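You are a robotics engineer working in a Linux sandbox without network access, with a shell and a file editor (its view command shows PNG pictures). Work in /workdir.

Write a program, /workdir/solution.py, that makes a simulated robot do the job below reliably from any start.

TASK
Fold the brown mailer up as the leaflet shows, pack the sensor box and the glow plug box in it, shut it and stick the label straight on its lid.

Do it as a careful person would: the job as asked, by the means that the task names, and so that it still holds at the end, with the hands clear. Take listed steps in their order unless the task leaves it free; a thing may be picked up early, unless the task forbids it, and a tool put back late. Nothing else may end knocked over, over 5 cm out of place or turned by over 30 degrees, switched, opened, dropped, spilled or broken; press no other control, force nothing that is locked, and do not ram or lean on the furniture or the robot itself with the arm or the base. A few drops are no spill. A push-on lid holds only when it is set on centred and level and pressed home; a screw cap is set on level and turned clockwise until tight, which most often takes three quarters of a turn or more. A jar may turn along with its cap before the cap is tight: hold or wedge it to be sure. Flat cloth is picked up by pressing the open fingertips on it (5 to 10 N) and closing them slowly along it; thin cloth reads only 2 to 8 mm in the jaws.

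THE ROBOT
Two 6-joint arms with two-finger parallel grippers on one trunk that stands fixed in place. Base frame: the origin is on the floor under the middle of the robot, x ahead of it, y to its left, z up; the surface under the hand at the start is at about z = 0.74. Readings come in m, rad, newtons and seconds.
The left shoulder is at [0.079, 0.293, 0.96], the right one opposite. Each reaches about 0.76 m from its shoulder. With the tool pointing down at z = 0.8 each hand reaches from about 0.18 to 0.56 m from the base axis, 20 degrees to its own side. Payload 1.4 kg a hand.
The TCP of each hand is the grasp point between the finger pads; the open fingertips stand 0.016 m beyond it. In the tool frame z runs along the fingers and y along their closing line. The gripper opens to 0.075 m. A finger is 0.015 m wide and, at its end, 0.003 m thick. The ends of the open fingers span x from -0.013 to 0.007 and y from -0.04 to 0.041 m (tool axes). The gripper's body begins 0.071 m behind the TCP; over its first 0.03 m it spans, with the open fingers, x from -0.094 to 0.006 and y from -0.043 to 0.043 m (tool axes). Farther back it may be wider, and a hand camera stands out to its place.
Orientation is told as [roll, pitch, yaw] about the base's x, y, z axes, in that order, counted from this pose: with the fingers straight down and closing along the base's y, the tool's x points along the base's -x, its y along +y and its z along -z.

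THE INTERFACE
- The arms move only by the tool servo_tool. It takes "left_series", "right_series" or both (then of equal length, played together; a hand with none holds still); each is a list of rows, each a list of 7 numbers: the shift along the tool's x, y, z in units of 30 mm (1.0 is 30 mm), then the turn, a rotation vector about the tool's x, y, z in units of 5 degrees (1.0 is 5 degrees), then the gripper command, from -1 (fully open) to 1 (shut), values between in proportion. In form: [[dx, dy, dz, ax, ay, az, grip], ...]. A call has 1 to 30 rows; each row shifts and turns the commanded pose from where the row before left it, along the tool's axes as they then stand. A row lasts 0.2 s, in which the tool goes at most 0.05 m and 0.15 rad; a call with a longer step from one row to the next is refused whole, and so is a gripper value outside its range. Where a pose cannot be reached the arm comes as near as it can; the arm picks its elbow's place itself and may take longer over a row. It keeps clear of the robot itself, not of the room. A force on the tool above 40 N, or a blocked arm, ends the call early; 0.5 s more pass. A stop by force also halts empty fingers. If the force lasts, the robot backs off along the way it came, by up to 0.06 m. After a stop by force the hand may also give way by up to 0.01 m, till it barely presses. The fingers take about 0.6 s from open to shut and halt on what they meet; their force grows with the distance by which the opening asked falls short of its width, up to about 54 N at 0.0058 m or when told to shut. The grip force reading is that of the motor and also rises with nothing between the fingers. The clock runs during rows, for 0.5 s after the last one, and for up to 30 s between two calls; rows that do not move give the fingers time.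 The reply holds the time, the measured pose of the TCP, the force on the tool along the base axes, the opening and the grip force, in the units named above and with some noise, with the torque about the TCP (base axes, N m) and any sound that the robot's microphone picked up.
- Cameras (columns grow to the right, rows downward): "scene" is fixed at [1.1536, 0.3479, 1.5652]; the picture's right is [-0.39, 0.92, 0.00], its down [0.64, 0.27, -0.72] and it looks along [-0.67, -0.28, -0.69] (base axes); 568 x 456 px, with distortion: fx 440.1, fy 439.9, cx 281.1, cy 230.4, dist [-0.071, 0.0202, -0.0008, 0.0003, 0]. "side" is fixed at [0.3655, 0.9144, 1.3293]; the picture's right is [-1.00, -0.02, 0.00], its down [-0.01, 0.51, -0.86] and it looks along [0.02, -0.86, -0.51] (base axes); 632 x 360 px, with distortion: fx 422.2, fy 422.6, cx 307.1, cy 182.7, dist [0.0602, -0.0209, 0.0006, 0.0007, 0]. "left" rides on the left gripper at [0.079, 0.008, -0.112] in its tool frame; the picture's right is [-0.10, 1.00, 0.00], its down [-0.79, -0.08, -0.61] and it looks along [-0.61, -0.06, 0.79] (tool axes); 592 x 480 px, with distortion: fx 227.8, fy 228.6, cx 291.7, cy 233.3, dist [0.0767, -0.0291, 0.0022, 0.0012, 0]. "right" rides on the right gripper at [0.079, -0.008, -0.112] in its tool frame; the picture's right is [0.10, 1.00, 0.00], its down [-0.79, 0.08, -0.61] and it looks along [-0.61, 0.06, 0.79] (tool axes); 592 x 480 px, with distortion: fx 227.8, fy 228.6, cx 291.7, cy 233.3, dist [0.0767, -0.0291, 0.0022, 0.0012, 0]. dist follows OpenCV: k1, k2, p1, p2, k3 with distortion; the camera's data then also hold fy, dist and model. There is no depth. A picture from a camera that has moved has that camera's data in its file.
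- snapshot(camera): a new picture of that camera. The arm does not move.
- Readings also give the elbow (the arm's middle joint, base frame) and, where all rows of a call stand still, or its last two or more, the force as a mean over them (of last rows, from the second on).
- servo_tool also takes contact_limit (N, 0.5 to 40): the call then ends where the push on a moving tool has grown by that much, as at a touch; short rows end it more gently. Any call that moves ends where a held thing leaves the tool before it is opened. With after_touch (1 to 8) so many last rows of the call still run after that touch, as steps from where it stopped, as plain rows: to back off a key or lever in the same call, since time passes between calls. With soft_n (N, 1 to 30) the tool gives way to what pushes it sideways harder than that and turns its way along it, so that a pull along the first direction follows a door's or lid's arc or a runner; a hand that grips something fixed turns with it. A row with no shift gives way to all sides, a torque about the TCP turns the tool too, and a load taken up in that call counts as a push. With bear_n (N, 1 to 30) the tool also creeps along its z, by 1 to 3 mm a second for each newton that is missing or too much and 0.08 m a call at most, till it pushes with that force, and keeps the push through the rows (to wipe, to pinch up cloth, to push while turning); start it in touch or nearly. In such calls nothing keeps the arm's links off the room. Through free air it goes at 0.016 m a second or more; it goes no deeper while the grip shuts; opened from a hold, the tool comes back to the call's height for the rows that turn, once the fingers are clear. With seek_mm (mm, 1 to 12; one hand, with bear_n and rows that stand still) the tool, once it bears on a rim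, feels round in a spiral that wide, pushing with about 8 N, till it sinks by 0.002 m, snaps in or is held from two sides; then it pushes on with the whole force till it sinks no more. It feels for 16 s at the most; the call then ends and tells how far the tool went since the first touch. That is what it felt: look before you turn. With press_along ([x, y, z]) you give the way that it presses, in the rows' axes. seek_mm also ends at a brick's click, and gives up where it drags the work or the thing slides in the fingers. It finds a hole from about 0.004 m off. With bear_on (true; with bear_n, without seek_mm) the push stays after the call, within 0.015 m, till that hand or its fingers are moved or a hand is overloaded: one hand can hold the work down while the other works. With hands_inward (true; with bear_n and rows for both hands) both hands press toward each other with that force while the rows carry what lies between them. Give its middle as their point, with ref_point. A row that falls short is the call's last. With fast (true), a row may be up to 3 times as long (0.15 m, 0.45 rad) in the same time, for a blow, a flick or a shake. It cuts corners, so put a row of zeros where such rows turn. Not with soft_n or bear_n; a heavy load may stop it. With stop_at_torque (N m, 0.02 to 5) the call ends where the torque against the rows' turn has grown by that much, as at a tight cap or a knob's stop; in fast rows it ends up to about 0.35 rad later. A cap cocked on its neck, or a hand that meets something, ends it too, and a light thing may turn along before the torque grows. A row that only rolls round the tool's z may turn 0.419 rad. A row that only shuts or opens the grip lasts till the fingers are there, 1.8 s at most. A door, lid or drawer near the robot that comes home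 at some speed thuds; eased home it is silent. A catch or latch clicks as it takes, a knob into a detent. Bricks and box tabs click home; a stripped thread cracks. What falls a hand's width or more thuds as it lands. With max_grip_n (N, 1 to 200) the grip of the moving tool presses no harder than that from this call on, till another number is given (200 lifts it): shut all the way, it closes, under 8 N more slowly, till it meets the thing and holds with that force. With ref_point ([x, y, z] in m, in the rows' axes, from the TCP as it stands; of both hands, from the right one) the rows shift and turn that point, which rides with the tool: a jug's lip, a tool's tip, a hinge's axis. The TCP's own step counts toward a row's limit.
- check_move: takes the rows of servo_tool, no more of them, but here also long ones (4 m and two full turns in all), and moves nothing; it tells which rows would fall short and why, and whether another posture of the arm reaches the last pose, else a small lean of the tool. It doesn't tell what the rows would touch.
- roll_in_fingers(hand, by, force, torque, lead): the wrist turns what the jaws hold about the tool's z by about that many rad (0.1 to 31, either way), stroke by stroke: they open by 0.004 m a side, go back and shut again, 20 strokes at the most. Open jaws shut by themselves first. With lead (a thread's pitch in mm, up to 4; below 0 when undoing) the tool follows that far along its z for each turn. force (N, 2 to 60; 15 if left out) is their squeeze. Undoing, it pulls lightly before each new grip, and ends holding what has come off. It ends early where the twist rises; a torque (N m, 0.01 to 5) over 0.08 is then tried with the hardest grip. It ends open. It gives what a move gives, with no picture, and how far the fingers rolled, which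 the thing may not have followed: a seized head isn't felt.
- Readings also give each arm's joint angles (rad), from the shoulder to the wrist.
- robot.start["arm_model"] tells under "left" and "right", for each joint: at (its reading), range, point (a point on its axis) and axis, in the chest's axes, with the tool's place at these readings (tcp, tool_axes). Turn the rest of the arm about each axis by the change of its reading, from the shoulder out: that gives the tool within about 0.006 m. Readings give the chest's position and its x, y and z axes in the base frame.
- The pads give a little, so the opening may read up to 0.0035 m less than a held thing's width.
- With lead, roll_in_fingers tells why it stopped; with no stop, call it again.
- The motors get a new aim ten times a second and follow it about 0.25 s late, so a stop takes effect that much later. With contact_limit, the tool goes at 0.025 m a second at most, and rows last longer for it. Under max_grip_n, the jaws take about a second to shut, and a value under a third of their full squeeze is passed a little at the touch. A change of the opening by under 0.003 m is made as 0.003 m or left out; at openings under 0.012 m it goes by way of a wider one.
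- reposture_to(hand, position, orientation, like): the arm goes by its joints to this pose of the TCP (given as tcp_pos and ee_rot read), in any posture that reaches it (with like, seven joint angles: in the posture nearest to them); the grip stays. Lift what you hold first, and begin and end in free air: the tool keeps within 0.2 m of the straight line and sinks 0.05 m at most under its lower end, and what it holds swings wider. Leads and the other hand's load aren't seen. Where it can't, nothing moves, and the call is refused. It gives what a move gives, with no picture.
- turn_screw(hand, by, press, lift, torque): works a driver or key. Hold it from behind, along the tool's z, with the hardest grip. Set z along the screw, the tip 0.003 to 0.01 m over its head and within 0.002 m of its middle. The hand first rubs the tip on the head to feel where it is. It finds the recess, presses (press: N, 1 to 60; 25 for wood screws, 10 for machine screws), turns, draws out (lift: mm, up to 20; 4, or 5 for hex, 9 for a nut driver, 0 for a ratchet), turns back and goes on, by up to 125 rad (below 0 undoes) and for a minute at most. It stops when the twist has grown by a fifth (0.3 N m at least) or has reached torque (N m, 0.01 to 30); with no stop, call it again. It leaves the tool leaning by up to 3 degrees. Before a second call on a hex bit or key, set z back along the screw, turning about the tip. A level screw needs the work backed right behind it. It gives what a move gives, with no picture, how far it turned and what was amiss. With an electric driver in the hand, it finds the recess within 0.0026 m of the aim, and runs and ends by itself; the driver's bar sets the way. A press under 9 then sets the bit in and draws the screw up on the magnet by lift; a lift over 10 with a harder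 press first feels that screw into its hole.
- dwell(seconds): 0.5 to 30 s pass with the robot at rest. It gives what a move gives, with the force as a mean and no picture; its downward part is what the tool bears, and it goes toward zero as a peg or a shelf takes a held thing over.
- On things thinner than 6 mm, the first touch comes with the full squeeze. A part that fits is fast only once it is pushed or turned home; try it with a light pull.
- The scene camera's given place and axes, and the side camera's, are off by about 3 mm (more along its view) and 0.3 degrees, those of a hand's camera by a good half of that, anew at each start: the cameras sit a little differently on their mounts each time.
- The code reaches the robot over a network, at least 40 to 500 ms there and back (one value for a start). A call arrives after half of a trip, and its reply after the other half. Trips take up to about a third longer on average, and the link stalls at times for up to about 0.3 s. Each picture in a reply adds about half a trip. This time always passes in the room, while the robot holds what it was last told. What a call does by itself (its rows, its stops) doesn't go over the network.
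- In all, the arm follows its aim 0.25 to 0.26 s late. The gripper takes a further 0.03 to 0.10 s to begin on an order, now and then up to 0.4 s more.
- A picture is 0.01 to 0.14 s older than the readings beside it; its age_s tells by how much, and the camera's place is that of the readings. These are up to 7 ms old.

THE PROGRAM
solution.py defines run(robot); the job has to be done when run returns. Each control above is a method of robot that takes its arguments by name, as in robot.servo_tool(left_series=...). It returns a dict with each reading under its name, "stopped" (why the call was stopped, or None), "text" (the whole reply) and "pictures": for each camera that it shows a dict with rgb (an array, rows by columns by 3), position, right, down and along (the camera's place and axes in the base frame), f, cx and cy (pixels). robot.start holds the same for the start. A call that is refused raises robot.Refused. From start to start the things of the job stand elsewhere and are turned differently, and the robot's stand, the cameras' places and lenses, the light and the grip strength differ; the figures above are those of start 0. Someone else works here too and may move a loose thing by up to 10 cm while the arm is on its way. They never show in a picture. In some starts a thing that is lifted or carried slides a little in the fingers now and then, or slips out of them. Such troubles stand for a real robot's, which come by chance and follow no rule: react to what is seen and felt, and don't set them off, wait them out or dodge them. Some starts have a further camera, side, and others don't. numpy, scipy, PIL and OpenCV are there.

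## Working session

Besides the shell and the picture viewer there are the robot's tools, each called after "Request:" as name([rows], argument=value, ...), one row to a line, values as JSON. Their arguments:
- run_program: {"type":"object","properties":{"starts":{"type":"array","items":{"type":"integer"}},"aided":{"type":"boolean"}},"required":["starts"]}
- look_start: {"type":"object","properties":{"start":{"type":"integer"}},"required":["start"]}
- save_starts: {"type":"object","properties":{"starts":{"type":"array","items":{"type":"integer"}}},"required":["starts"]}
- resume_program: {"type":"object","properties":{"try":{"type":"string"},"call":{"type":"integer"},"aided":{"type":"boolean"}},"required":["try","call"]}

Start 0 reads:
time_s: 0.0
left_tcp_pos: [0.3537, 0.1774, 0.9566]
left_ee_rot: [0.002, -0.005, 0.002]
left_contact_force: [-0.5, -0.1, -0.6]
left_ft_torque: [-0.01, -0.04, 0.02]
left_gripper_width: 0.0752
left_finger_force: 0.0
left_joint angles: [0.351, 0.333, 0.0, 1.527, 1.278, 1.574, 0.351]
left_elbow: [0.1599, 0.263, 1.2091]
right_tcp_pos: [0.3774, -0.1966, 0.9552]
right_ee_rot: [0.009, 0.002, 0.0]
right_contact_force: [0.4, -0.5, -0.2]
right_ft_torque: [0.03, 0.0, 0.0]
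right_gripper_width: 0.0752
right_finger_force: 0.0
right_joint angles: [0.276, 0.403, 0.0, 1.436, 1.3, 1.562, 0.276]
right_elbow: [0.179, -0.2661, 1.2028]
chest position: [-0.0001, -0.0001, 0.9599]
chest axes: [[1.0, 0.0, 0.0], [0.0, 1.0, 0.0], [0.0, 0.0, 1.0]]
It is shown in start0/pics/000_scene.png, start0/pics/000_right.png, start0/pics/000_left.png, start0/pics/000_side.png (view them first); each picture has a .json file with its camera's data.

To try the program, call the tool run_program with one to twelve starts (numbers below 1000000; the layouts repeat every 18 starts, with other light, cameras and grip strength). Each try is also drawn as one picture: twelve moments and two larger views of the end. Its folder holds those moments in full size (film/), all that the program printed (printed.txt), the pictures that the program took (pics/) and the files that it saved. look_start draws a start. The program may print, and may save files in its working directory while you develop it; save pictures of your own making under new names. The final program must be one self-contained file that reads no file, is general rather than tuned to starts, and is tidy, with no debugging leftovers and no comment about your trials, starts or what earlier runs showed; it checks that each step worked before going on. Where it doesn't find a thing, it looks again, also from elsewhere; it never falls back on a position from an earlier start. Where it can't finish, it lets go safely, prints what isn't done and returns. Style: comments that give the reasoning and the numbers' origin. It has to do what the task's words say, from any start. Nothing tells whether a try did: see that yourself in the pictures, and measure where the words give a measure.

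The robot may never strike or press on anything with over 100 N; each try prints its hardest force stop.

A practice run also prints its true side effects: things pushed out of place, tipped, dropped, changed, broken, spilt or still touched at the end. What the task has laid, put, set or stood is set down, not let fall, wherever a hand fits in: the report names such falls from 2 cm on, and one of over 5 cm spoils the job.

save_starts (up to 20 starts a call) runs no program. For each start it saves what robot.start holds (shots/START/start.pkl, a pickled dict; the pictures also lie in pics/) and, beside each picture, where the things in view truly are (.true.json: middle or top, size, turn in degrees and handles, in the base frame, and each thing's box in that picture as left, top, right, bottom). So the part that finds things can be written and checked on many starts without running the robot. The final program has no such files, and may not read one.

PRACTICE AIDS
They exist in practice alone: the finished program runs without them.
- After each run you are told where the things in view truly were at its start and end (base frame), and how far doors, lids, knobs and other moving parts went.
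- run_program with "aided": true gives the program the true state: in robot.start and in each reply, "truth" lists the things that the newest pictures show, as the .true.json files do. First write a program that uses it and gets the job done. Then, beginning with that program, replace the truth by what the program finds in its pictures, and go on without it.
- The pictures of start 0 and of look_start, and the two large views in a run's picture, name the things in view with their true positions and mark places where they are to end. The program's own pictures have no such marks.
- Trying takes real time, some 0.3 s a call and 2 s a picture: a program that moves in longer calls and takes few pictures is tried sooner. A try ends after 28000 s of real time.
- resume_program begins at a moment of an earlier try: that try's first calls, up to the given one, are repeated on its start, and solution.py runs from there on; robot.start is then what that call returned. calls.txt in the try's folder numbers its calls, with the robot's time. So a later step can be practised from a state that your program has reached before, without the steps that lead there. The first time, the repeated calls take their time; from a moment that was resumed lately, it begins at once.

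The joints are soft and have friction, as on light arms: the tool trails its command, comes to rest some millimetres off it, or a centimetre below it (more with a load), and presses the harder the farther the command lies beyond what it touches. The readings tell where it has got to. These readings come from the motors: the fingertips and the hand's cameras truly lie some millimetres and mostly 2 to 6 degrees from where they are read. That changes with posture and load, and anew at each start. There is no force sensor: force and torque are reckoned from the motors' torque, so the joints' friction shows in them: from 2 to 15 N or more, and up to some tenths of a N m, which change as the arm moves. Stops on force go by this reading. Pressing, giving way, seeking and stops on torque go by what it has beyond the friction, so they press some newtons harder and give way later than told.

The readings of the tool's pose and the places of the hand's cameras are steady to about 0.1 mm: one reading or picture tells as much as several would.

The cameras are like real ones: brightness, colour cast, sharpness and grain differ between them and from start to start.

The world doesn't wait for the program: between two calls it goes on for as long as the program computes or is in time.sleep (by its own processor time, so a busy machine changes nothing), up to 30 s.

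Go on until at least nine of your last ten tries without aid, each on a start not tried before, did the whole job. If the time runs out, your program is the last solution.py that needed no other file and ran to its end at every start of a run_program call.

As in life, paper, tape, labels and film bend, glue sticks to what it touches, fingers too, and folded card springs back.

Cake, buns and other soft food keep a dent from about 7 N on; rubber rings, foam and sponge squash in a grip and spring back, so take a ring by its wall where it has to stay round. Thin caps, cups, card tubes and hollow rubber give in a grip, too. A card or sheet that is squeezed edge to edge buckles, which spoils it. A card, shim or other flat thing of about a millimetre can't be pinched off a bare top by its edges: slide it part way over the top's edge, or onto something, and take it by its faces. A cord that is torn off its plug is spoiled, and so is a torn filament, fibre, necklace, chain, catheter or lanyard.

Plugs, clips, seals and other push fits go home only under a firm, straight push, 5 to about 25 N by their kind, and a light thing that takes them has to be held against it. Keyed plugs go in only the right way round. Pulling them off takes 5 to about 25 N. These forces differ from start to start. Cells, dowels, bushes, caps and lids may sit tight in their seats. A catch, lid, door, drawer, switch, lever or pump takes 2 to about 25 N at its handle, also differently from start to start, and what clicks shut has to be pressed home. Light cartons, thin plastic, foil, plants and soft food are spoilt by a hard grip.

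```bash
cd /workdir; ls -laR . | head -50; cat start0/pics/*.json; nproc; free -g; python3 -c "import sys, numpy, scipy, cv2; print(sys.version, numpy.__version__, scipy.__version__, cv2.__version__)"
```

```text
.:
total 16
drwxr-xr-x  4 agent agent 4096 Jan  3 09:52 .
drwxr-xr-x 22 root  root  4096 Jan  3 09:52 ..
drwxr-xr-x  2 agent agent 4096 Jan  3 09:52 pics
drwxr-xr-x  3 agent agent 4096 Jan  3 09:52 start0

./pics:
total 8
drwxr-xr-x 2 agent agent 4096 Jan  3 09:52 .
drwxr-xr-x 4 agent agent 4096 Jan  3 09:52 ..

./start0:
total 12
drwxr-xr-x 3 agent agent 4096 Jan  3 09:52 .
drwxr-xr-x 4 agent agent 4096 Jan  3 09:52 ..
drwxr-xr-x 2 agent agent 4096 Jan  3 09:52 pics

./start0/pics:
total 1368
drwxr-xr-x 2 agent agent   4096 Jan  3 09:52 .
drwxr-xr-x 3 agent agent   4096 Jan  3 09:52 ..
-rw-r--r-- 1 agent agent    276 Jan  1  1970 000_left.json
-rw-r--r-- 1 agent agent 353011 Jan  1  1970 000_left.png
-rw-r--r-- 1 agent agent    275 Jan  1  1970 000_right.json
-rw-r--r-- 1 agent agent 337258 Jan  1  1970 000_right.png
-rw-r--r-- 1 agent agent    275 Jan  1  1970 000_scene.json
-rw-r--r-- 1 agent agent 345300 Jan  1  1970 000_scene.png
-rw-r--r-- 1 agent agent    277 Jan  1  1970 000_side.json
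-rw-r--r-- 1 agent agent 331412 Jan  1  1970 000_side.png
{"position": [0.2752, 0.1848, 1.0676], "right": [0.0961, 0.9954, 0.0022], "down": [0.7835, -0.0771, 0.6166], "along": [0.614, -0.0575, -0.7873], "f": 227.8, "cx": 291.7, "cy": 233.3, "fy": 228.6, "dist": [0.0767, -0.0291, 0.0022, 0.0012, 0], "model": "radial", "age_s": 0.124}{"position": [0.2973, -0.2054, 1.0684], "right": [-0.0974, 0.9953, 0.007], "down": [0.787, 0.0727, 0.6127], "along": [0.6093, 0.0651, -0.7903], "f": 227.8, "cx": 291.7, "cy": 233.3, "fy": 228.6, "dist": [0.0767, -0.0291, 0.0022, 0.0012, 0], "model": "radial", "age_s": 0.113}{"position": [1.1536, 0.3479, 1.5652], "right": [-0.3853, 0.9228, 0.0], "down": [0.6376, 0.2662, -0.723], "along": [-0.6672, -0.2785, -0.6909], "f": 440.1, "cx": 281.1, "cy": 230.4, "fy": 439.9, "dist": [-0.071, 0.0202, -0.0008, 0.0003, 0], "model": "radial", "age_s": 0.093}{"position": [0.3655, 0.9144, 1.3293], "right": [-0.9998, -0.0212, 0.0], "down": [-0.0109, 0.5137, -0.8579], "along": [0.0182, -0.8577, -0.5138], "f": 422.2, "cx": 307.1, "cy": 182.7, "fy": 422.6, "dist": [0.0602, -0.0209, 0.0006, 0.0007, 0], "model": "radial", "age_s": 0.102}2
               total        used        free      shared  buff/cache   available
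Mem:               3           0           3           0           0           3
Swap:              0           0           0
3.13.15 (main, Aug  5 2026, 12:25:43) [GCC 15.3.0] 2.3.5 1.16.1 4.12.0
```

View /workdir/start0/pics/000_scene.png

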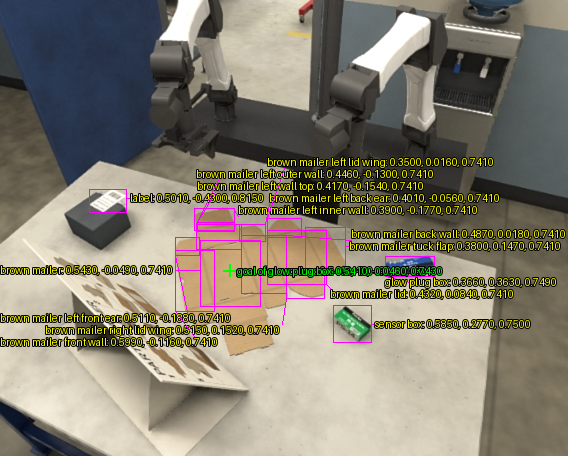

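View /workdir/start0/pics/000_side.png

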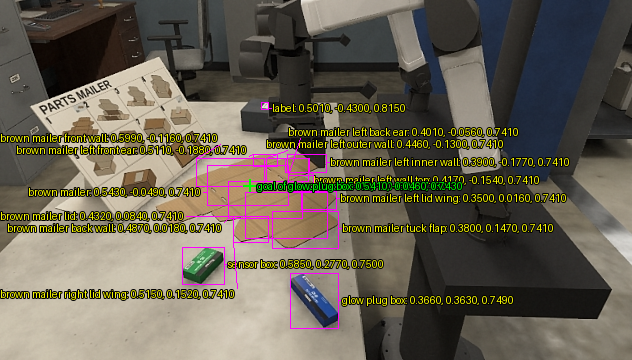

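View /workdir/start0/pics/000_left.png

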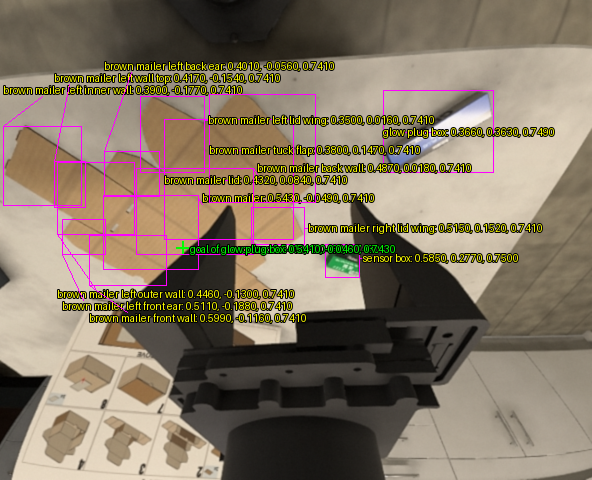

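View /workdir/start0/pics/000_right.png

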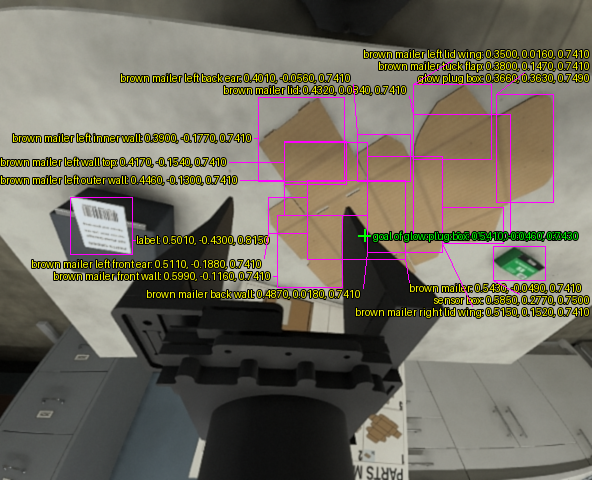

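Request:
save_starts(starts=[0,1,2,3,4,5,6,7,8,9,10,11,12,13,14,15,16,17])

```text
shots/0: start.pkl, pics/000_scene.true.json, pics/000_right.true.json, pics/000_left.true.json, pics/000_side.true.json
shots/1: start.pkl, pics/000_scene.true.json, pics/000_right.true.json, pics/000_left.true.json, pics/000_side.true.json
shots/2: start.pkl, pics/000_scene.true.json, pics/000_right.true.json, pics/000_left.true.json, pics/000_side.true.json
shots/3: start.pkl, pics/000_scene.true.json, pics/000_right.true.json, pics/000_left.true.json, pics/000_side.true.json
shots/4: start.pkl, pics/000_scene.true.json, pics/000_right.true.json, pics/000_left.true.json, pics/000_side.true.json
shots/5: start.pkl, pics/000_scene.true.json, pics/000_right.true.json, pics/000_left.true.json, pics/000_side.true.json
shots/6: start.pkl, pics/000_scene.true.json, pics/000_right.true.json, pics/000_left.true.json, pics/000_side.true.json
shots/7: start.pkl, pics/000_scene.true.json, pics/000_right.true.json, pics/000_left.true.json, pics/000_side.true.json
shots/8: start.pkl, pics/000_scene.true.json, pics/000_right.true.json, pics/000_left.true.json, pics/000_side.true.json
shots/9: start.pkl, pics/000_scene.true.json, pics/000_right.true.json, pics/000_left.true.json, pics/000_side.true.json
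shots/10: start.pkl, pics/000_scene.true.json, pics/000_right.true.json, pics/000_left.true.json, pics/000_side.true.json
shots/11: start.pkl, pics/000_scene.true.json, pics/000_right.true.json, pics/000_left.true.json, pics/000_side.true.json
shots/12: start.pkl, pics/000_scene.true.json, pics/000_right.true.json, pics/000_left.true.json, pics/000_side.true.json
shots/13: start.pkl, pics/000_scene.true.json, pics/000_right.true.json, pics/000_left.true.json, pics/000_side.true.json
shots/14: start.pkl, pics/000_scene.true.json, pics/000_right.true.json, pics/000_left.true.json, pics/000_side.true.json
shots/15: start.pkl, pics/000_scene.true.json, pics/000_right.true.json, pics/000_left.true.json, pics/000_side.true.json
shots/16: start.pkl, pics/000_scene.true.json, pics/000_right.true.json, pics/000_left.true.json, pics/000_side.true.json
shots/17: start.pkl, pics/000_scene.true.json, pics/000_right.true.json, pics/000_left.true.json, pics/000_side.true.json
```

```bash
cd /workdir; ls -R shots/0; cat shots/0/pics/000_scene.true.json; echo; python3 -c "
import pickle
s=pickle.load(open('shots/0/start.pkl','rb'))
for k,v in s.items():
    if k=='pictures':
        for c,p in v.items(): print(c,{kk:(vv if kk!='rgb' else vv.shape) for kk,vv in p.items()})
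    else: print(k,':',v)
"
```

```text
shots/0:
pics
start.pkl

shots/0/pics:
000_left.json
000_left.png
000_left.true.json
000_right.json
000_right.png
000_right.true.json
000_scene.json
000_scene.png
000_scene.true.json
000_side.json
000_side.png
000_side.true.json
{"time_s": 0.0, "things": [{"name": "brown mailer", "centre": [0.543, -0.049, 0.741], "size": [0.186, 0.108, 0.003], "yaw": 40.0, "tilt": 0, "foot_top_z": [0.74, 0.743], "box": [200, 240, 260, 306]}, {"name": "sensor box", "centre": [0.585, 0.277, 0.75], "size": [0.075, 0.042, 0.021], "yaw": 66.0, "tilt": 0, "foot_top_z": [0.74, 0.761], "box": [333, 305, 371, 342]}, {"name": "brown mailer inside", "top": [0.541, -0.046, 0.743], "size": [0.142, 0.081], "yaw": 40.0}, {"name": "glow plug box", "centre": [0.366, 0.363, 0.749], "size": [0.115, 0.03, 0.019], "yaw": -57.0, "tilt": 0, "foot_top_z": [0.74, 0.759], "box": [385, 256, 434, 276]}, {"name": "label", "centre": [0.501, -0.43, 0.815], "size": [0.056, 0.08, 0.0], "yaw": -101.0, "tilt": 0, "foot_top_z": [0.815, 0.816], "box": [89, 189, 126, 212]}, {"name": "brown mailer left inner wall", "centre": [0.39, -0.177, 0.741], "handles": [[0.37, -0.193, 0.741]], "moves": "turns", "axis": [-0.64, 0.77, 0.0], "pivot": [0.415, -0.156, 0.741], "now": 0.0, "shut_open": [90.0, 0.0], "box": [194, 208, 234, 230]}, {"name": "brown mailer tuck flap", "centre": [0.38, 0.147, 0.741], "handles": [[0.366, 0.164, 0.741]], "moves": "turns", "axis": [0.77, 0.64, 0.0], "pivot": [0.399, 0.124, 0.741], "now": -0.0, "shut_open": [90.0, 0.0], "box": [305, 227, 345, 273]}, {"name": "brown mailer left wall top", "centre": [0.417, -0.154, 0.741], "moves": "turns", "axis": [-0.64, 0.77, 0.0], "pivot": [0.42, -0.152, 0.741], "now": 0.0, "shut_open": [90.0, 0.0], "box": [197, 222, 234, 231]},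 {"name": "brown mailer left outer wall", "centre": [0.446, -0.13, 0.741], "moves": "turns", "axis": [-0.64, 0.77, 0.0], "pivot": [0.472, -0.109, 0.741], "now": -0.0, "shut_open": [90.0, 0.0], "box": [196, 224, 241, 249]}, {"name": "brown mailer lid", "centre": [0.432, 0.084, 0.741], "moves": "turns", "axis": [0.77, 0.64, 0.0], "pivot": [0.466, 0.044, 0.741], "now": -0.0, "shut_open": [90.0, 0.0], "box": [267, 230, 326, 284]}, {"name": "brown mailer left front ear", "centre": [0.511, -0.188, 0.741], "handles": [[0.495, -0.197, 0.741]], "moves": "turns", "axis": [-0.64, 0.77, 0.0], "pivot": [0.531, -0.174, 0.741], "now": -0.0, "shut_open": [90.0, 0.0], "box": [175, 237, 199, 255]}, {"name": "brown mailer left back ear", "centre": [0.401, -0.056, 0.741], "handles": [[0.389, -0.07, 0.741]], "moves": "turns", "axis": [-0.64, 0.77, 0.0], "pivot": [0.418, -0.039, 0.741], "now": 0.0, "shut_open": [90.0, 0.0], "box": [239, 224, 265, 241]}, {"name": "brown mailer right lid wing", "centre": [0.515, 0.152, 0.741], "handles": [[0.527, 0.176, 0.741]], "moves": "turns", "axis": [0.64, -0.77, 0.0], "pivot": [0.496, 0.135, 0.741], "now": 0.0, "shut_open": [90.0, 0.0], "box": [286, 274, 324, 298]}, {"name": "brown mailer left lid wing", "centre": [0.35, 0.016, 0.741], "handles": [[0.325, 0.007, 0.741]], "moves": "turns", "axis": [-0.64, 0.77, 0.0], "pivot": [0.37, 0.031, 0.741], "now": 0.0, "shut_open": [90.0, 0.0], "box": [267, 218, 301, 237]}, {"name": "brown mailer back wall", "centre": [0.487, 0.018, 0.741], "moves": "turns", "axis": [0.77, 0.64, 0.0], "pivot": [0.509, -0.008, 0.741], "now": -0.0, "shut_open": [90.0, 0.0], "box": [241, 235, 286, 293]}, {"name": "brown mailer front wall", "centre": [0.599, -0.116, 0.741], "moves": "turns", "axis": [-0.77, -0.64, 0.0], "pivot": [0.578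, -0.091, 0.741], "now": 0.0, "shut_open": [90.0, 0.0], "box": [175, 250, 214, 311]}]}
stopped : None
text : time_s: 0.0
left_tcp_pos: [0.3537, 0.1774, 0.9566]
left_ee_rot: [0.002, -0.005, 0.002]
left_contact_force: [-0.5, -0.1, -0.6]
left_ft_torque: [-0.01, -0.04, 0.02]
left_gripper_width: 0.0752
left_finger_force: 0.0
left_joint angles: [0.351, 0.333, 0.0, 1.527, 1.278, 1.574, 0.351]
left_elbow: [0.1599, 0.263, 1.2091]
right_tcp_pos: [0.3774, -0.1966, 0.9552]
right_ee_rot: [0.009, 0.002, 0.0]
right_contact_force: [0.4, -0.5, -0.2]
right_ft_torque: [0.03, 0.0, 0.0]
right_gripper_width: 0.0752
right_finger_force: 0.0
right_joint angles: [0.276, 0.403, 0.0, 1.436, 1.3, 1.562, 0.276]
right_elbow: [0.179, -0.2661, 1.2028]
chest position: [-0.0001, -0.0001, 0.9599]
chest axes: [[1.0, 0.0, 0.0], [0.0, 1.0, 0.0], [0.0, 0.0, 1.0]]
time_s : 0.0
left_tcp_pos : [0.3537, 0.1774, 0.9566]
left_ee_rot : [0.002, -0.005, 0.002]
left_contact_force : [-0.5, -0.1, -0.6]
left_ft_torque : [-0.01, -0.04, 0.02]
left_gripper_width : 0.0752
left_finger_force : 0.0
left_joint angles : [0.351, 0.333, 0.0, 1.527, 1.278, 1.574, 0.351]
left_elbow : [0.1599, 0.263, 1.2091]
right_tcp_pos : [0.3774, -0.1966, 0.9552]
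right_ee_rot : [0.009, 0.002, 0.0]
right_contact_force : [0.4, -0.5, -0.2]
right_ft_torque : [0.03, 0.0, 0.0]
right_gripper_width : 0.0752
right_finger_force : 0.0
right_joint angles : [0.276, 0.403, 0.0, 1.436, 1.3, 1.562, 0.276]
right_elbow : [0.179, -0.2661, 1.2028]
chest position : [-0.0001, -0.0001, 0.9599]
chest axes : [[1.0, 0.0, 0.0], [0.0, 1.0, 0.0], [0.0, 0.0, 1.0]]
scene {'position': array([1.1536, 0.3479, 1.5652]), 'right': array([-0.3853,  0.9228,  0.    ]), 'down': array([ 0.6376,  0.2662, -0.723 ]), 'along': array([-0.6672, -0.2785, -0.6909]), 'f': 440.1, 'cx': 281.1, 'cy': 230.4, 'fy': 439.9, 'dist': array([-0.071 ,  0.0202, -0.0008,  0.0003,  0.    ]), 'model': 'radial', 'age_s': 0.093, 'rgb': (456, 568, 3)}
right {'position': array([ 0.2973, -0.2054,  1.0684]), 'right': array([-0.0974,  0.9953,  0.007 ]), 'down': array([0.787 , 0.0727, 0.6127]), 'along': array([ 0.6093,  0.0651, -0.7903]), 'f': 227.8, 'cx': 291.7, 'cy': 233.3, 'fy': 228.6, 'dist': array([ 0.0767, -0.0291,  0.0022,  0.0012,  0.    ]), 'model': 'radial', 'age_s': 0.113, 'rgb': (480, 592, 3)}
left {'position': array([0.2752, 0.1848, 1.0676]), 'right': array([0.0961, 0.9954, 0.0022]), 'down': array([ 0.7835, -0.0771,  0.6166]), 'along': array([ 0.614 , -0.0575, -0.7873]), 'f': 227.8, 'cx': 291.7, 'cy': 233.3, 'fy': 228.6, 'dist': array([ 0.0767, -0.0291,  0.0022,  0.0012,  0.    ]), 'model': 'radial', 'age_s': 0.124, 'rgb': (480, 592, 3)}
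side {'position': array([0.3655, 0.9144, 1.3293]), 'right': array([-0.9998, -0.0212,  0.    ]), 'down': array([-0.0109,  0.5137, -0.8579]), 'along': array([ 0.0182, -0.8577, -0.5138]), 'f': 422.2, 'cx': 307.1, 'cy': 182.7, 'fy': 422.6, 'dist': array([ 0.0602, -0.0209,  0.0006,  0.0007,  0.    ]), 'model': 'radial', 'age_s': 0.102, 'rgb': (360, 632, 3)}
arm_model : {'left': {'at': [0.35011, 0.33371, 0.0, 1.52646, 1.27723, 1.57464, 0.35151], 'range': [[-2.58309, 3.01942], [-1.53589, 2.05949], [0.0, 0.0], [0.03491, 3.05433], [-1.53589, 1.53589], [0.03491, 3.10669], [-2.05949, 2.05949]], 'point': [[0.06, 0.3, -0.0409], [0.0788, 0.2931, 0.0], [0.0788, 0.2931, 0.0], [0.16, 0.2635, 0.2494], [0.3967, 0.1771, 0.237], [0.4341, 0.1634, 0.1632], [0.3972, 0.1771, 0.1277]], 'axis': [[0.0, 0.0, -1.0], [0.3429, 0.9394, 0.0], [0.0, 0.0, 0.0], [0.3429, 0.9394, 0.0], [0.3429, 0.9394, 0.0], [0.9394, -0.3429, 0.0041], [-0.0052, -0.0022, 1.0]], 'slides': [False, False, False, False, False, False, False], 'tcp': [0.3538, 0.1773, -0.0035], 'tool_axes': [[-1.0, -0.0015, -0.0052], [-0.0015, 1.0, 0.0022], [0.0052, 0.0022, -1.0]]}, 'right': {'at': [0.27524, 0.40282, 0.0, 1.43658, 1.30097, 1.56294, 0.27489], 'range': [[-2.58309, 3.01942], [-1.53589, 2.05949], [0.0, 0.0], [0.03491, 3.05433], [-1.53589, 1.53589], [0.03491, 3.10669], [-2.05949, 2.05949]], 'point': [[0.06, -0.3, -0.0409], [0.0792, -0.2945, 0.0], [0.0792, -0.2945, 0.0], [0.1788, -0.2664, 0.2429], [0.4215, -0.1979, 0.2357], [0.4596, -0.1872, 0.1617], [0.4216, -0.1976, 0.1264]], 'axis': [[0.0, 0.0, 1.0], [-0.2718, 0.9624, 0.0], [0.0, 0.0, 0.0], [-0.2718, 0.9624, 0.0], [-0.2718, 0.9624, 0.0], [-0.9624, -0.2718, -0.0012], [-0.001, 0.0079, -1.0]], 'slides': [False, False, False, False, False, False, False], 'tcp': [0.3774, -0.1966, -0.0046],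 'tool_axes': [[-1.0, -0.0003, 0.001], [-0.0003, 1.0, 0.0079], [-0.001, 0.0079, -1.0]]}}
```

```bash
cd /workdir; mkdir -p tmp; cat > tmp/mont.py <<'E'
import pickle, numpy as np, cv2, json, os
ims=[]
for i in range(18):
    s=pickle.load(open(f'shots/{i}/start.pkl','rb'))
    im=s['pictures']['scene']['rgb']
    print(i, list(s['pictures']), im.shape, s['pictures']['scene']['position'], s['pictures']['left']['rgb'].shape, s['pictures']['left']['f'])
    im=cv2.resize(im,(568,456))[:,:,::-1].copy()
    cv2.putText(im,str(i),(5,25),0,1,(0,0,255),2)
    ims.append(im)
for k in range(2):
    cv2.imwrite(f'tmp/m{k}.png',np.vstack([np.hstack(ims[k*9+r*3:k*9+r*3+3]) for r in range(3)]))
for i in range(18):
    T={}
    for f in os.listdir(f'shots/{i}/pics'):
        if f.endswith('true.json'):
            for t in json.load(open(f'shots/{i}/pics/'+f))['things']: T[t['name']]=t
    print(i)
    for n,t in T.items():
        if 'moves' not in t: print('   ',n,t.get('centre',t.get('top')),t['size'],t['yaw'])
E
python3 tmp/mont.py
```

```text
0 ['scene', 'right', 'left', 'side'] (456, 568, 3) [1.1536 0.3479 1.5652] (480, 592, 3) 227.8
1 ['scene', 'right', 'left', 'side'] (456, 568, 3) [0.3392 0.7702 1.5426] (480, 592, 3) 227.8
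2 ['scene', 'right', 'left', 'side'] (456, 568, 3) [ 0.0775 -0.9728  1.7757] (480, 592, 3) 227.8
3 ['scene', 'right', 'left', 'side'] (456, 568, 3) [-0.12    1.1213  1.6353] (480, 592, 3) 227.8
4 ['scene', 'right', 'left', 'side'] (456, 568, 3) [-0.1702  1.0343  2.2017] (480, 592, 3) 227.8
5 ['scene', 'right', 'left', 'side'] (456, 568, 3) [ 0.2906 -0.7619  1.5004] (480, 592, 3) 227.8
6 ['scene', 'right', 'left', 'side'] (456, 568, 3) [ 0.277  -0.7072  1.4287] (480, 592, 3) 227.8
7 ['scene', 'right', 'left', 'side'] (456, 568, 3) [0.9718 0.2817 1.5494] (480, 592, 3) 227.8
8 ['scene', 'right', 'left', 'side'] (456, 568, 3) [ 0.1838 -0.756   1.5939] (480, 592, 3) 227.8
9 ['scene', 'right', 'left', 'side'] (456, 568, 3) [ 1.1972e+00 -2.0000e-04  1.8517e+00] (480, 592, 3) 227.8
10 ['scene', 'right', 'left', 'side'] (456, 568, 3) [ 0.9379 -0.3518  1.6177] (480, 592, 3) 227.8
11 ['scene', 'right', 'left', 'side'] (456, 568, 3) [-0.0758 -0.7809  1.8438] (480, 592, 3) 227.8
12 ['scene', 'right', 'left', 'side'] (456, 568, 3) [0.424  0.8552 1.3646] (480, 592, 3) 227.8
13 ['scene', 'right', 'left', 'side'] (456, 568, 3) [0.1727 0.5557 1.6519] (480, 592, 3) 227.8
14 ['scene', 'right', 'left', 'side'] (456, 568, 3) [0.2515 0.7636 1.4945] (480, 592, 3) 227.8
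15 ['scene', 'right', 'left', 'side'] (456, 568, 3) [0.1801 0.7954 1.3966] (480, 592, 3) 227.8
16 ['scene', 'right', 'left', 'side'] (456, 568, 3) [0.1871 0.7305 1.4238] (480, 592, 3) 227.8
17 ['scene', 'right', 'left', 'side'] (456, 568, 3) [0.0994 0.7549 1.3698] (480, 592, 3) 227.8
0
    brown mailer [0.543, -0.049, 0.741] [0.186, 0.108, 0.003] 40.0
    sensor box [0.585, 0.277, 0.75] [0.075, 0.042, 0.021] 66.0
    brown mailer inside [0.541, -0.046, 0.743] [0.142, 0.081] 40.0
    glow plug box [0.366, 0.363, 0.749] [0.115, 0.03, 0.019] -57.0
    label [0.501, -0.43, 0.815] [0.056, 0.08, 0.0] -101.0
1
    brown mailer [0.471, 0.086, 0.741] [0.186, 0.108, 0.003] -44.0
    sensor box [0.391, 0.435, 0.75] [0.075, 0.042, 0.021] 142.0
    brown mailer inside [0.473, 0.089, 0.743] [0.142, 0.081] -44.0
    glow plug box [0.525, 0.424, 0.749] [0.115, 0.03, 0.019] 44.0
    label [0.477, -0.326, 0.815] [0.056, 0.08, 0.0] -94.0
2
    brown mailer [0.432, -0.097, 0.741] [0.186, 0.108, 0.003] -69.0
    sensor box [0.385, 0.259, 0.75] [0.075, 0.042, 0.021] -134.0
    brown mailer inside [0.436, -0.096, 0.743] [0.142, 0.081] -69.0
    glow plug box [0.503, 0.13, 0.749] [0.115, 0.03, 0.019] -135.0
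    label [0.332, -0.433, 0.815] [0.056, 0.08, 0.0] -103.0
3
    brown mailer [0.439, 0.108, 0.741] [0.186, 0.108, 0.003] -64.0
    sensor box [0.507, 0.553, 0.75] [0.075, 0.042, 0.021] 140.0
    brown mailer inside [0.443, 0.11, 0.743] [0.142, 0.081] -64.0
    glow plug box [0.398, 0.463, 0.749] [0.115, 0.03, 0.019] 75.0
    label [0.38, -0.268, 0.815] [0.056, 0.08, 0.0] -92.0
    label feeder [0.423, -0.269, 0.777] [0.12, 0.118, 0.075] -92.0
4
    brown mailer [0.407, 0.008, 0.741] [0.186, 0.108, 0.003] -65.0
    sensor box [0.34, 0.43, 0.75] [0.075, 0.042, 0.021] -40.0
    brown mailer inside [0.41, 0.01, 0.743] [0.142, 0.081] -65.0
    glow plug box [0.443, 0.277, 0.749] [0.115, 0.03, 0.019] -174.0
    label [0.366, -0.357, 0.815] [0.056, 0.08, 0.0] -97.0
5
    brown mailer [0.344, 0.004, 0.741] [0.186, 0.108, 0.003] -88.0
    sensor box [0.43, 0.476, 0.75] [0.075, 0.042, 0.021] -87.0
    brown mailer inside [0.348, 0.004, 0.743] [0.142, 0.081] -88.0
    glow plug box [0.455, 0.292, 0.749] [0.115, 0.03, 0.019] 173.0
    label [0.396, -0.409, 0.815] [0.056, 0.08, 0.0] -106.0
6
    brown mailer [0.544, 0.076, 0.741] [0.186, 0.108, 0.003] 35.0
    sensor box [0.696, 0.415, 0.75] [0.075, 0.042, 0.021] 102.0
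    brown mailer inside [0.542, 0.08, 0.743] [0.142, 0.081] 35.0
    glow plug box [0.434, 0.455, 0.749] [0.115, 0.03, 0.019] -153.0
    label [0.419, -0.304, 0.815] [0.056, 0.08, 0.0] -55.0
    label feeder [0.455, -0.279, 0.777] [0.12, 0.118, 0.075] -55.0
7
    brown mailer [0.376, 0.196, 0.741] [0.186, 0.108, 0.003] -132.0
    sensor box [0.447, 0.45, 0.75] [0.075, 0.042, 0.021] -117.0
    brown mailer inside [0.379, 0.193, 0.743] [0.142, 0.081] -132.0
    glow plug box [0.27, 0.425, 0.749] [0.115, 0.03, 0.019] -67.0
    label [0.455, -0.189, 0.815] [0.056, 0.08, 0.0] -115.0
8
    brown mailer [0.26, -0.081, 0.741] [0.186, 0.108, 0.003] -105.0
    sensor box [0.403, 0.232, 0.75] [0.075, 0.042, 0.021] -88.0
    brown mailer inside [0.264, -0.082, 0.743] [0.142, 0.081] -105.0
    glow plug box [0.364, 0.383, 0.749] [0.115, 0.03, 0.019] -37.0
    label [0.24, -0.45, 0.815] [0.056, 0.08, 0.0] -70.0
9
    brown mailer [0.319, 0.133, 0.741] [0.186, 0.108, 0.003] 150.0
    sensor box [0.363, 0.41, 0.75] [0.075, 0.042, 0.021] 86.0
    brown mailer inside [0.317, 0.13, 0.743] [0.142, 0.081] 150.0
    glow plug box [0.433, 0.286, 0.749] [0.115, 0.03, 0.019] 165.0
    label [0.516, -0.295, 0.815] [0.056, 0.08, 0.0] -128.0
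10
    brown mailer [0.285, -0.061, 0.741] [0.186, 0.108, 0.003] -148.0
    sensor box [0.282, 0.24, 0.75] [0.075, 0.042, 0.021] 53.0
    brown mailer inside [0.287, -0.064, 0.743] [0.142, 0.081] -148.0
    glow plug box [0.355, 0.123, 0.749] [0.115, 0.03, 0.019] -44.0
    label [0.313, -0.495, 0.815] [0.056, 0.08, 0.0] -87.0
11
    brown mailer [0.445, 0.05, 0.741] [0.186, 0.108, 0.003] 165.0
    sensor box [0.4, 0.471, 0.75] [0.075, 0.042, 0.021] 146.0
    brown mailer inside [0.444, 0.046, 0.743] [0.142, 0.081] 165.0
    glow plug box [0.451, 0.336, 0.749] [0.115, 0.03, 0.019] -86.0
    label [0.321, -0.332, 0.815] [0.056, 0.08, 0.0] -101.0
12
    brown mailer [0.444, 0.036, 0.741] [0.186, 0.108, 0.003] 103.0
    sensor box [0.49, 0.314, 0.75] [0.075, 0.042, 0.021] -175.0
    brown mailer inside [0.44, 0.035, 0.743] [0.142, 0.081] 103.0
    glow plug box [0.577, 0.424, 0.749] [0.115, 0.03, 0.019] -36.0
    label [0.518, -0.312, 0.815] [0.056, 0.08, 0.0] -56.0
13
    brown mailer [0.412, -0.023, 0.741] [0.186, 0.108, 0.003] -115.0
    sensor box [0.599, 0.341, 0.75] [0.075, 0.042, 0.021] 41.0
    brown mailer inside [0.415, -0.025, 0.743] [0.142, 0.081] -115.0
    glow plug box [0.389, 0.29, 0.749] [0.115, 0.03, 0.019] -3.0
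    label [0.505, -0.372, 0.815] [0.056, 0.08, 0.0] -68.0
14
    brown mailer [0.279, 0.078, 0.741] [0.186, 0.108, 0.003] -88.0
    sensor box [0.359, 0.337, 0.75] [0.075, 0.042, 0.021] -100.0
    brown mailer inside [0.283, 0.078, 0.743] [0.142, 0.081] -88.0
    glow plug box [0.516, 0.301, 0.749] [0.115, 0.03, 0.019] -65.0
    label [0.427, -0.219, 0.815] [0.056, 0.08, 0.0] -110.0
15
    brown mailer [0.37, 0.092, 0.741] [0.186, 0.108, 0.003] -111.0
    sensor box [0.577, 0.22, 0.75] [0.075, 0.042, 0.021] -171.0
    brown mailer inside [0.374, 0.091, 0.743] [0.142, 0.081] -111.0
    glow plug box [0.314, 0.385, 0.749] [0.115, 0.03, 0.019] -64.0
    label [0.415, -0.325, 0.815] [0.056, 0.08, 0.0] -85.0
16
    brown mailer [0.392, -0.004, 0.741] [0.186, 0.108, 0.003] -55.0
    sensor box [0.559, 0.31, 0.75] [0.075, 0.042, 0.021] 61.0
    brown mailer inside [0.395, -0.001, 0.743] [0.142, 0.081] -55.0
    glow plug box [0.42, 0.286, 0.749] [0.115, 0.03, 0.019] -31.0
    label [0.317, -0.408, 0.815] [0.056, 0.08, 0.0] -119.0
17
    brown mailer [0.257, -0.044, 0.741] [0.186, 0.108, 0.003] -90.0
    sensor box [0.282, 0.327, 0.75] [0.075, 0.042, 0.021] -10.0
    brown mailer inside [0.261, -0.044, 0.743] [0.142, 0.081] -90.0
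    glow plug box [0.489, 0.203, 0.749] [0.115, 0.03, 0.019] 177.0
    label [0.315, -0.41, 0.815] [0.056, 0.08, 0.0] -89.0
```

View /workdir/tmp/m0.png

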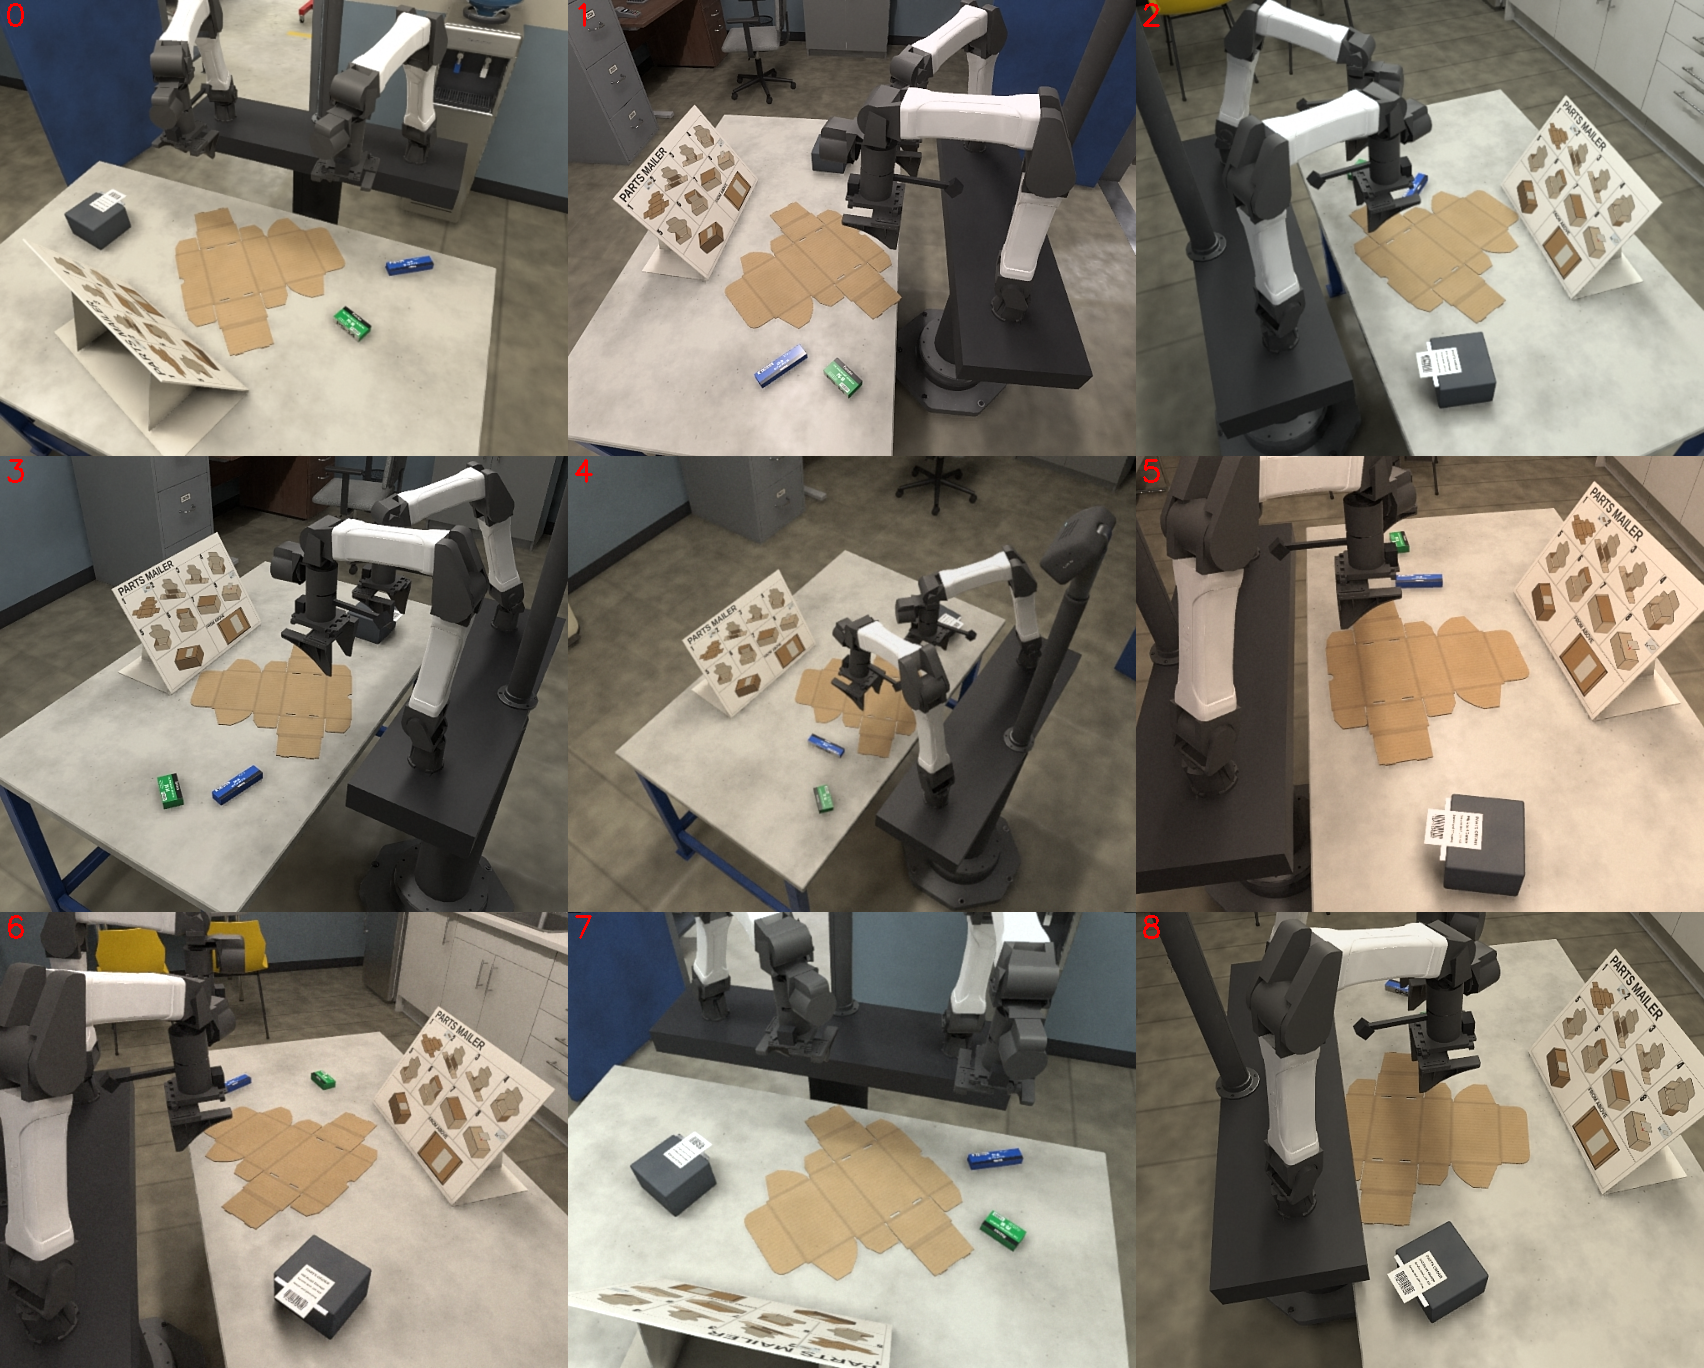

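View /workdir/tmp/m1.png

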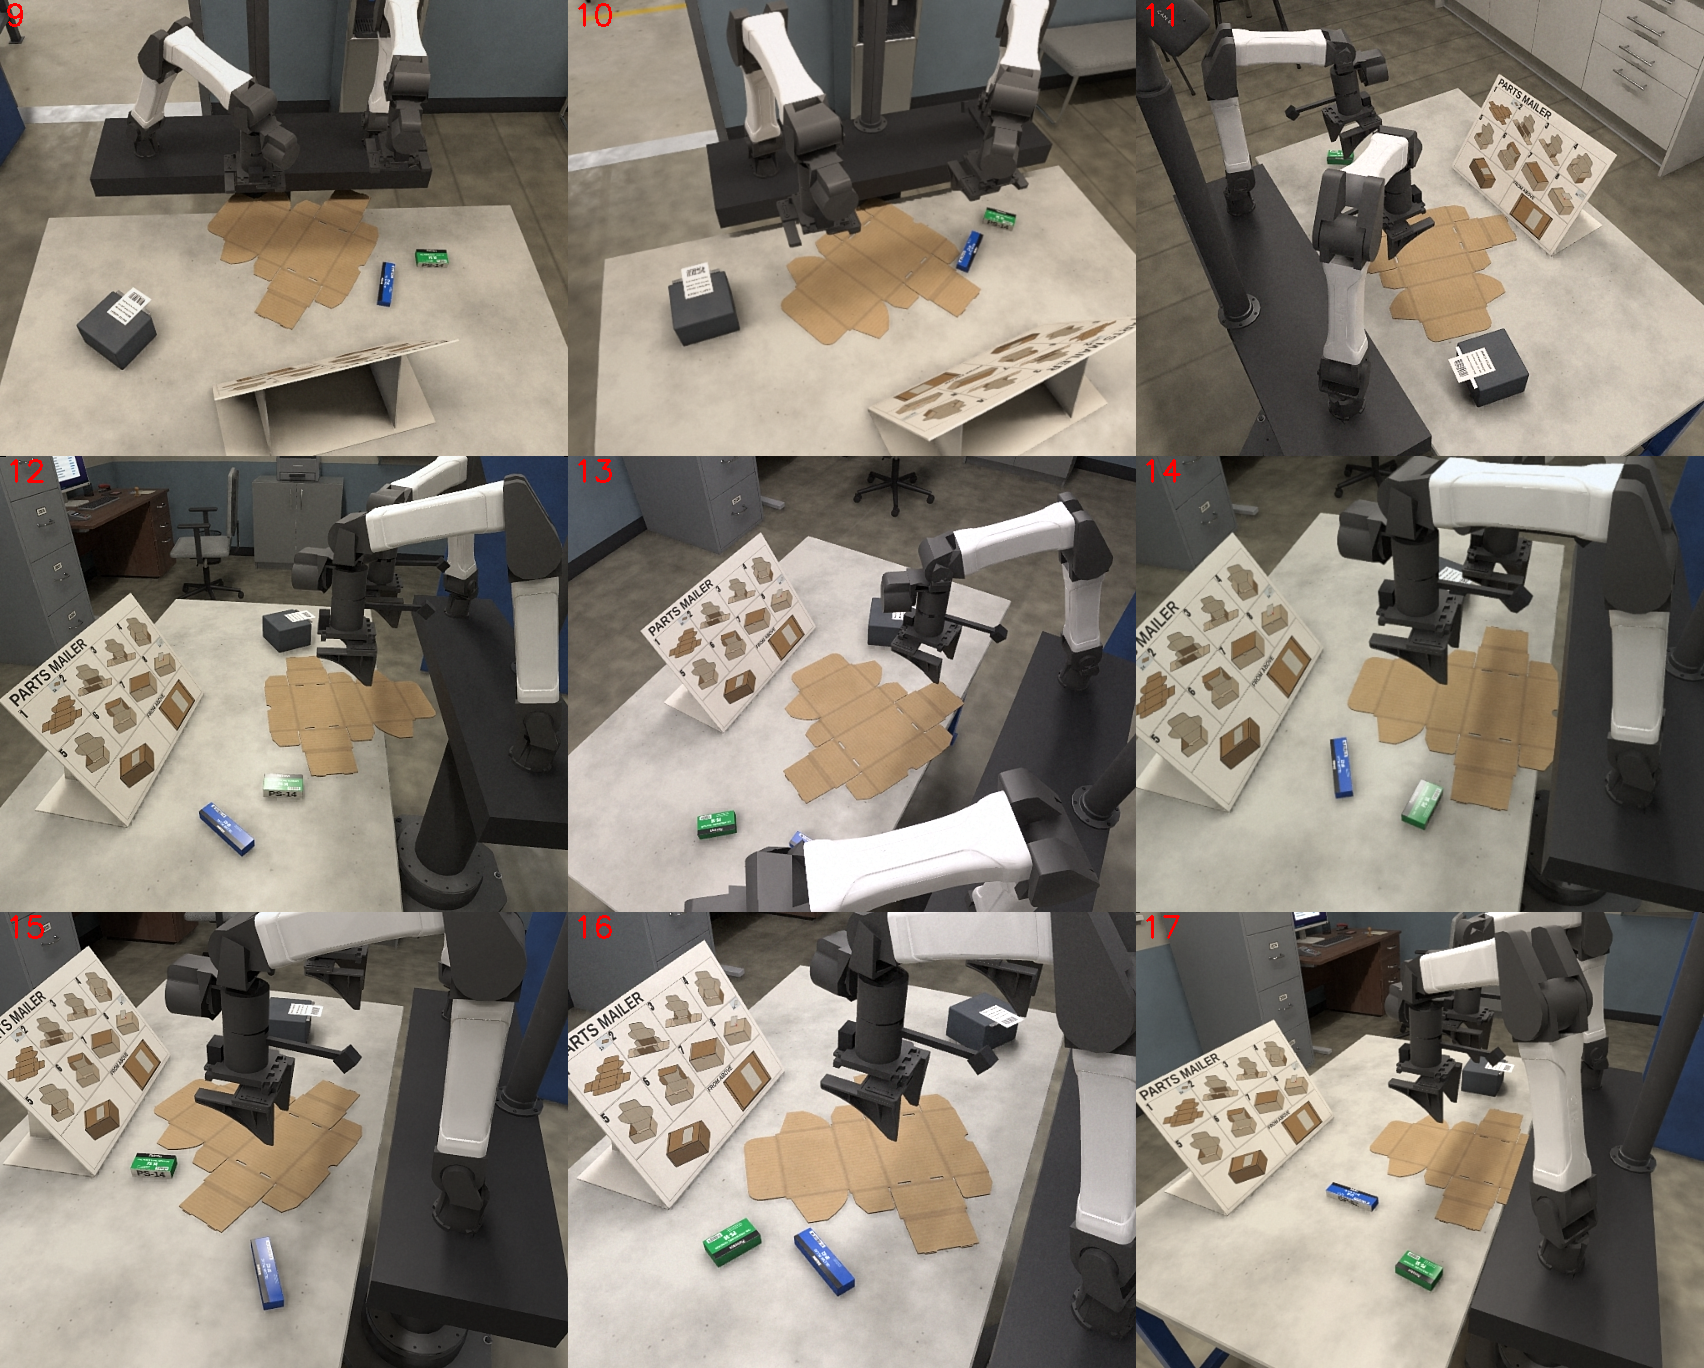

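```bash
cd /workdir; cat > tmp/truth.py <<'E'
import json, os, numpy as np
def truth(i):
    T={}
    for f in os.listdir(f'shots/{i}/pics'):
        if f.endswith('true.json'):
            for t in json.load(open(f'shots/{i}/pics/'+f))['things']: T[t['name']]=t
    return T
if __name__=='__main__':
    from collections import defaultdict
    D=defaultdict(list)
    for i in range(18):
        T=truth(i); m=T['brown mailer']; a=np.radians(m['yaw']); R=np.array([[np.cos(a),-np.sin(a),0],[np.sin(a),np.cos(a),0],[0,0,1]]); c=np.array(m['centre'])
        for n,t in T.items():
            if 'moves' in t:
                D[n].append(np.r_[R.T@(np.array(t['centre'])-c),R.T@(np.array(t['pivot'])-c),R.T@np.array(t['axis']), R.T@(np.array(t.get('handles',[t['centre']])[0])-c)])
    np.set_printoptions(precision=4,suppress=True,linewidth=200)
    for n,v in sorted(D.items()):
        v=np.array(v); m=v.mean(0); print(f'{n[13:]:20s}',len(v),'c',m[:2]*1000,'piv',m[3:5]*1000,'ax',m[6:8].round(1),'h',m[9:11]*1000, v.std(0)[:5].max().round(4))
E
python3 tmp/truth.py
python3 - <<'E'
import pickle,cv2,numpy as np
s=pickle.load(open('/workdir/shots/16/start.pkl','rb'))
im=s['pictures']['scene']['rgb'][:,:,::-1]
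cv2.imwrite('/workdir/tmp/a.png',cv2.resize(im,None,fx=2.5,fy=2.5,interpolation=cv2.INTER_CUBIC))
E
```

```text
back wall            16 c [-0.0968 87.4594] piv [-0.0648 53.9841] ax [ 1. -0.] h [-0.0968 87.4594] 0.0006
front wall           13 c [ -0.1238 -87.2681] piv [ -0.1589 -54.0435] ax [-1.  0.] h [ -0.1238 -87.2681] 0.0005
left back ear        14 c [-113.8222   85.8784] piv [-89.9747  87.9607] ax [0. 1.] h [-131.9019   82.1959] 0.0008
left front ear       14 c [-113.9071  -86.0104] piv [-89.9613 -88.2913] ax [0. 1.] h [-131.9967  -82.2043] 0.0007
left inner wall      13 c [-200.0295   -0.0964] piv [-167.0641   -0.2687] ax [0. 1.] h [-225.5743   -0.0197] 0.001
left lid wing        11 c [-106.6477  173.3637] piv [-82.0926 171.7159] ax [0. 1.] h [-131.7845  183.4528] 0.0009
left outer wall      16 c [-126.8205    0.051 ] piv [-93.4005  -0.103 ] ax [0. 1.] h [-126.8205    0.051 ] 0.0007
left wall top        14 c [-163.8682   -0.217 ] piv [-160.3744   -0.1082] ax [0. 1.] h [-163.8682   -0.217 ] 0.0008
lid                  9 c [  0.0101 173.3648] piv [  0.1434 120.9016] ax [ 1. -0.] h [  0.0101 173.3648] 0.0012
right back ear       10 c [113.7548  86.3383] piv [89.7579 88.1633] ax [ 0. -1.] h [131.6933  82.2314] 0.0008
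right front ear      13 c [113.7272 -86.3638] piv [ 89.915  -88.5443] ax [-0. -1.] h [131.7586 -82.5047] 0.0007
right inner wall     8 c [200.1056   0.0483] piv [167.1637   0.0645] ax [ 0. -1.] h [225.6759   0.167 ] 0.0009
right lid wing       10 c [106.733  173.2847] piv [ 81.863  171.9261] ax [ 0. -1.] h [131.8317 183.5848] 0.0011
right outer wall     14 c [126.9942  -0.1528] piv [93.3229  0.0008] ax [-0. -1.] h [126.9942  -0.1528] 0.0008
right wall top       14 c [163.9499  -0.0794] piv [160.144    0.1244] ax [-0. -1.] h [163.9499  -0.0794] 0.001
tuck flap            7 c [  0.2579 255.7006] piv [ -0.0518 225.1951] ax [ 1. -0.] h [ -0.0643 277.735 ] 0.0013
```

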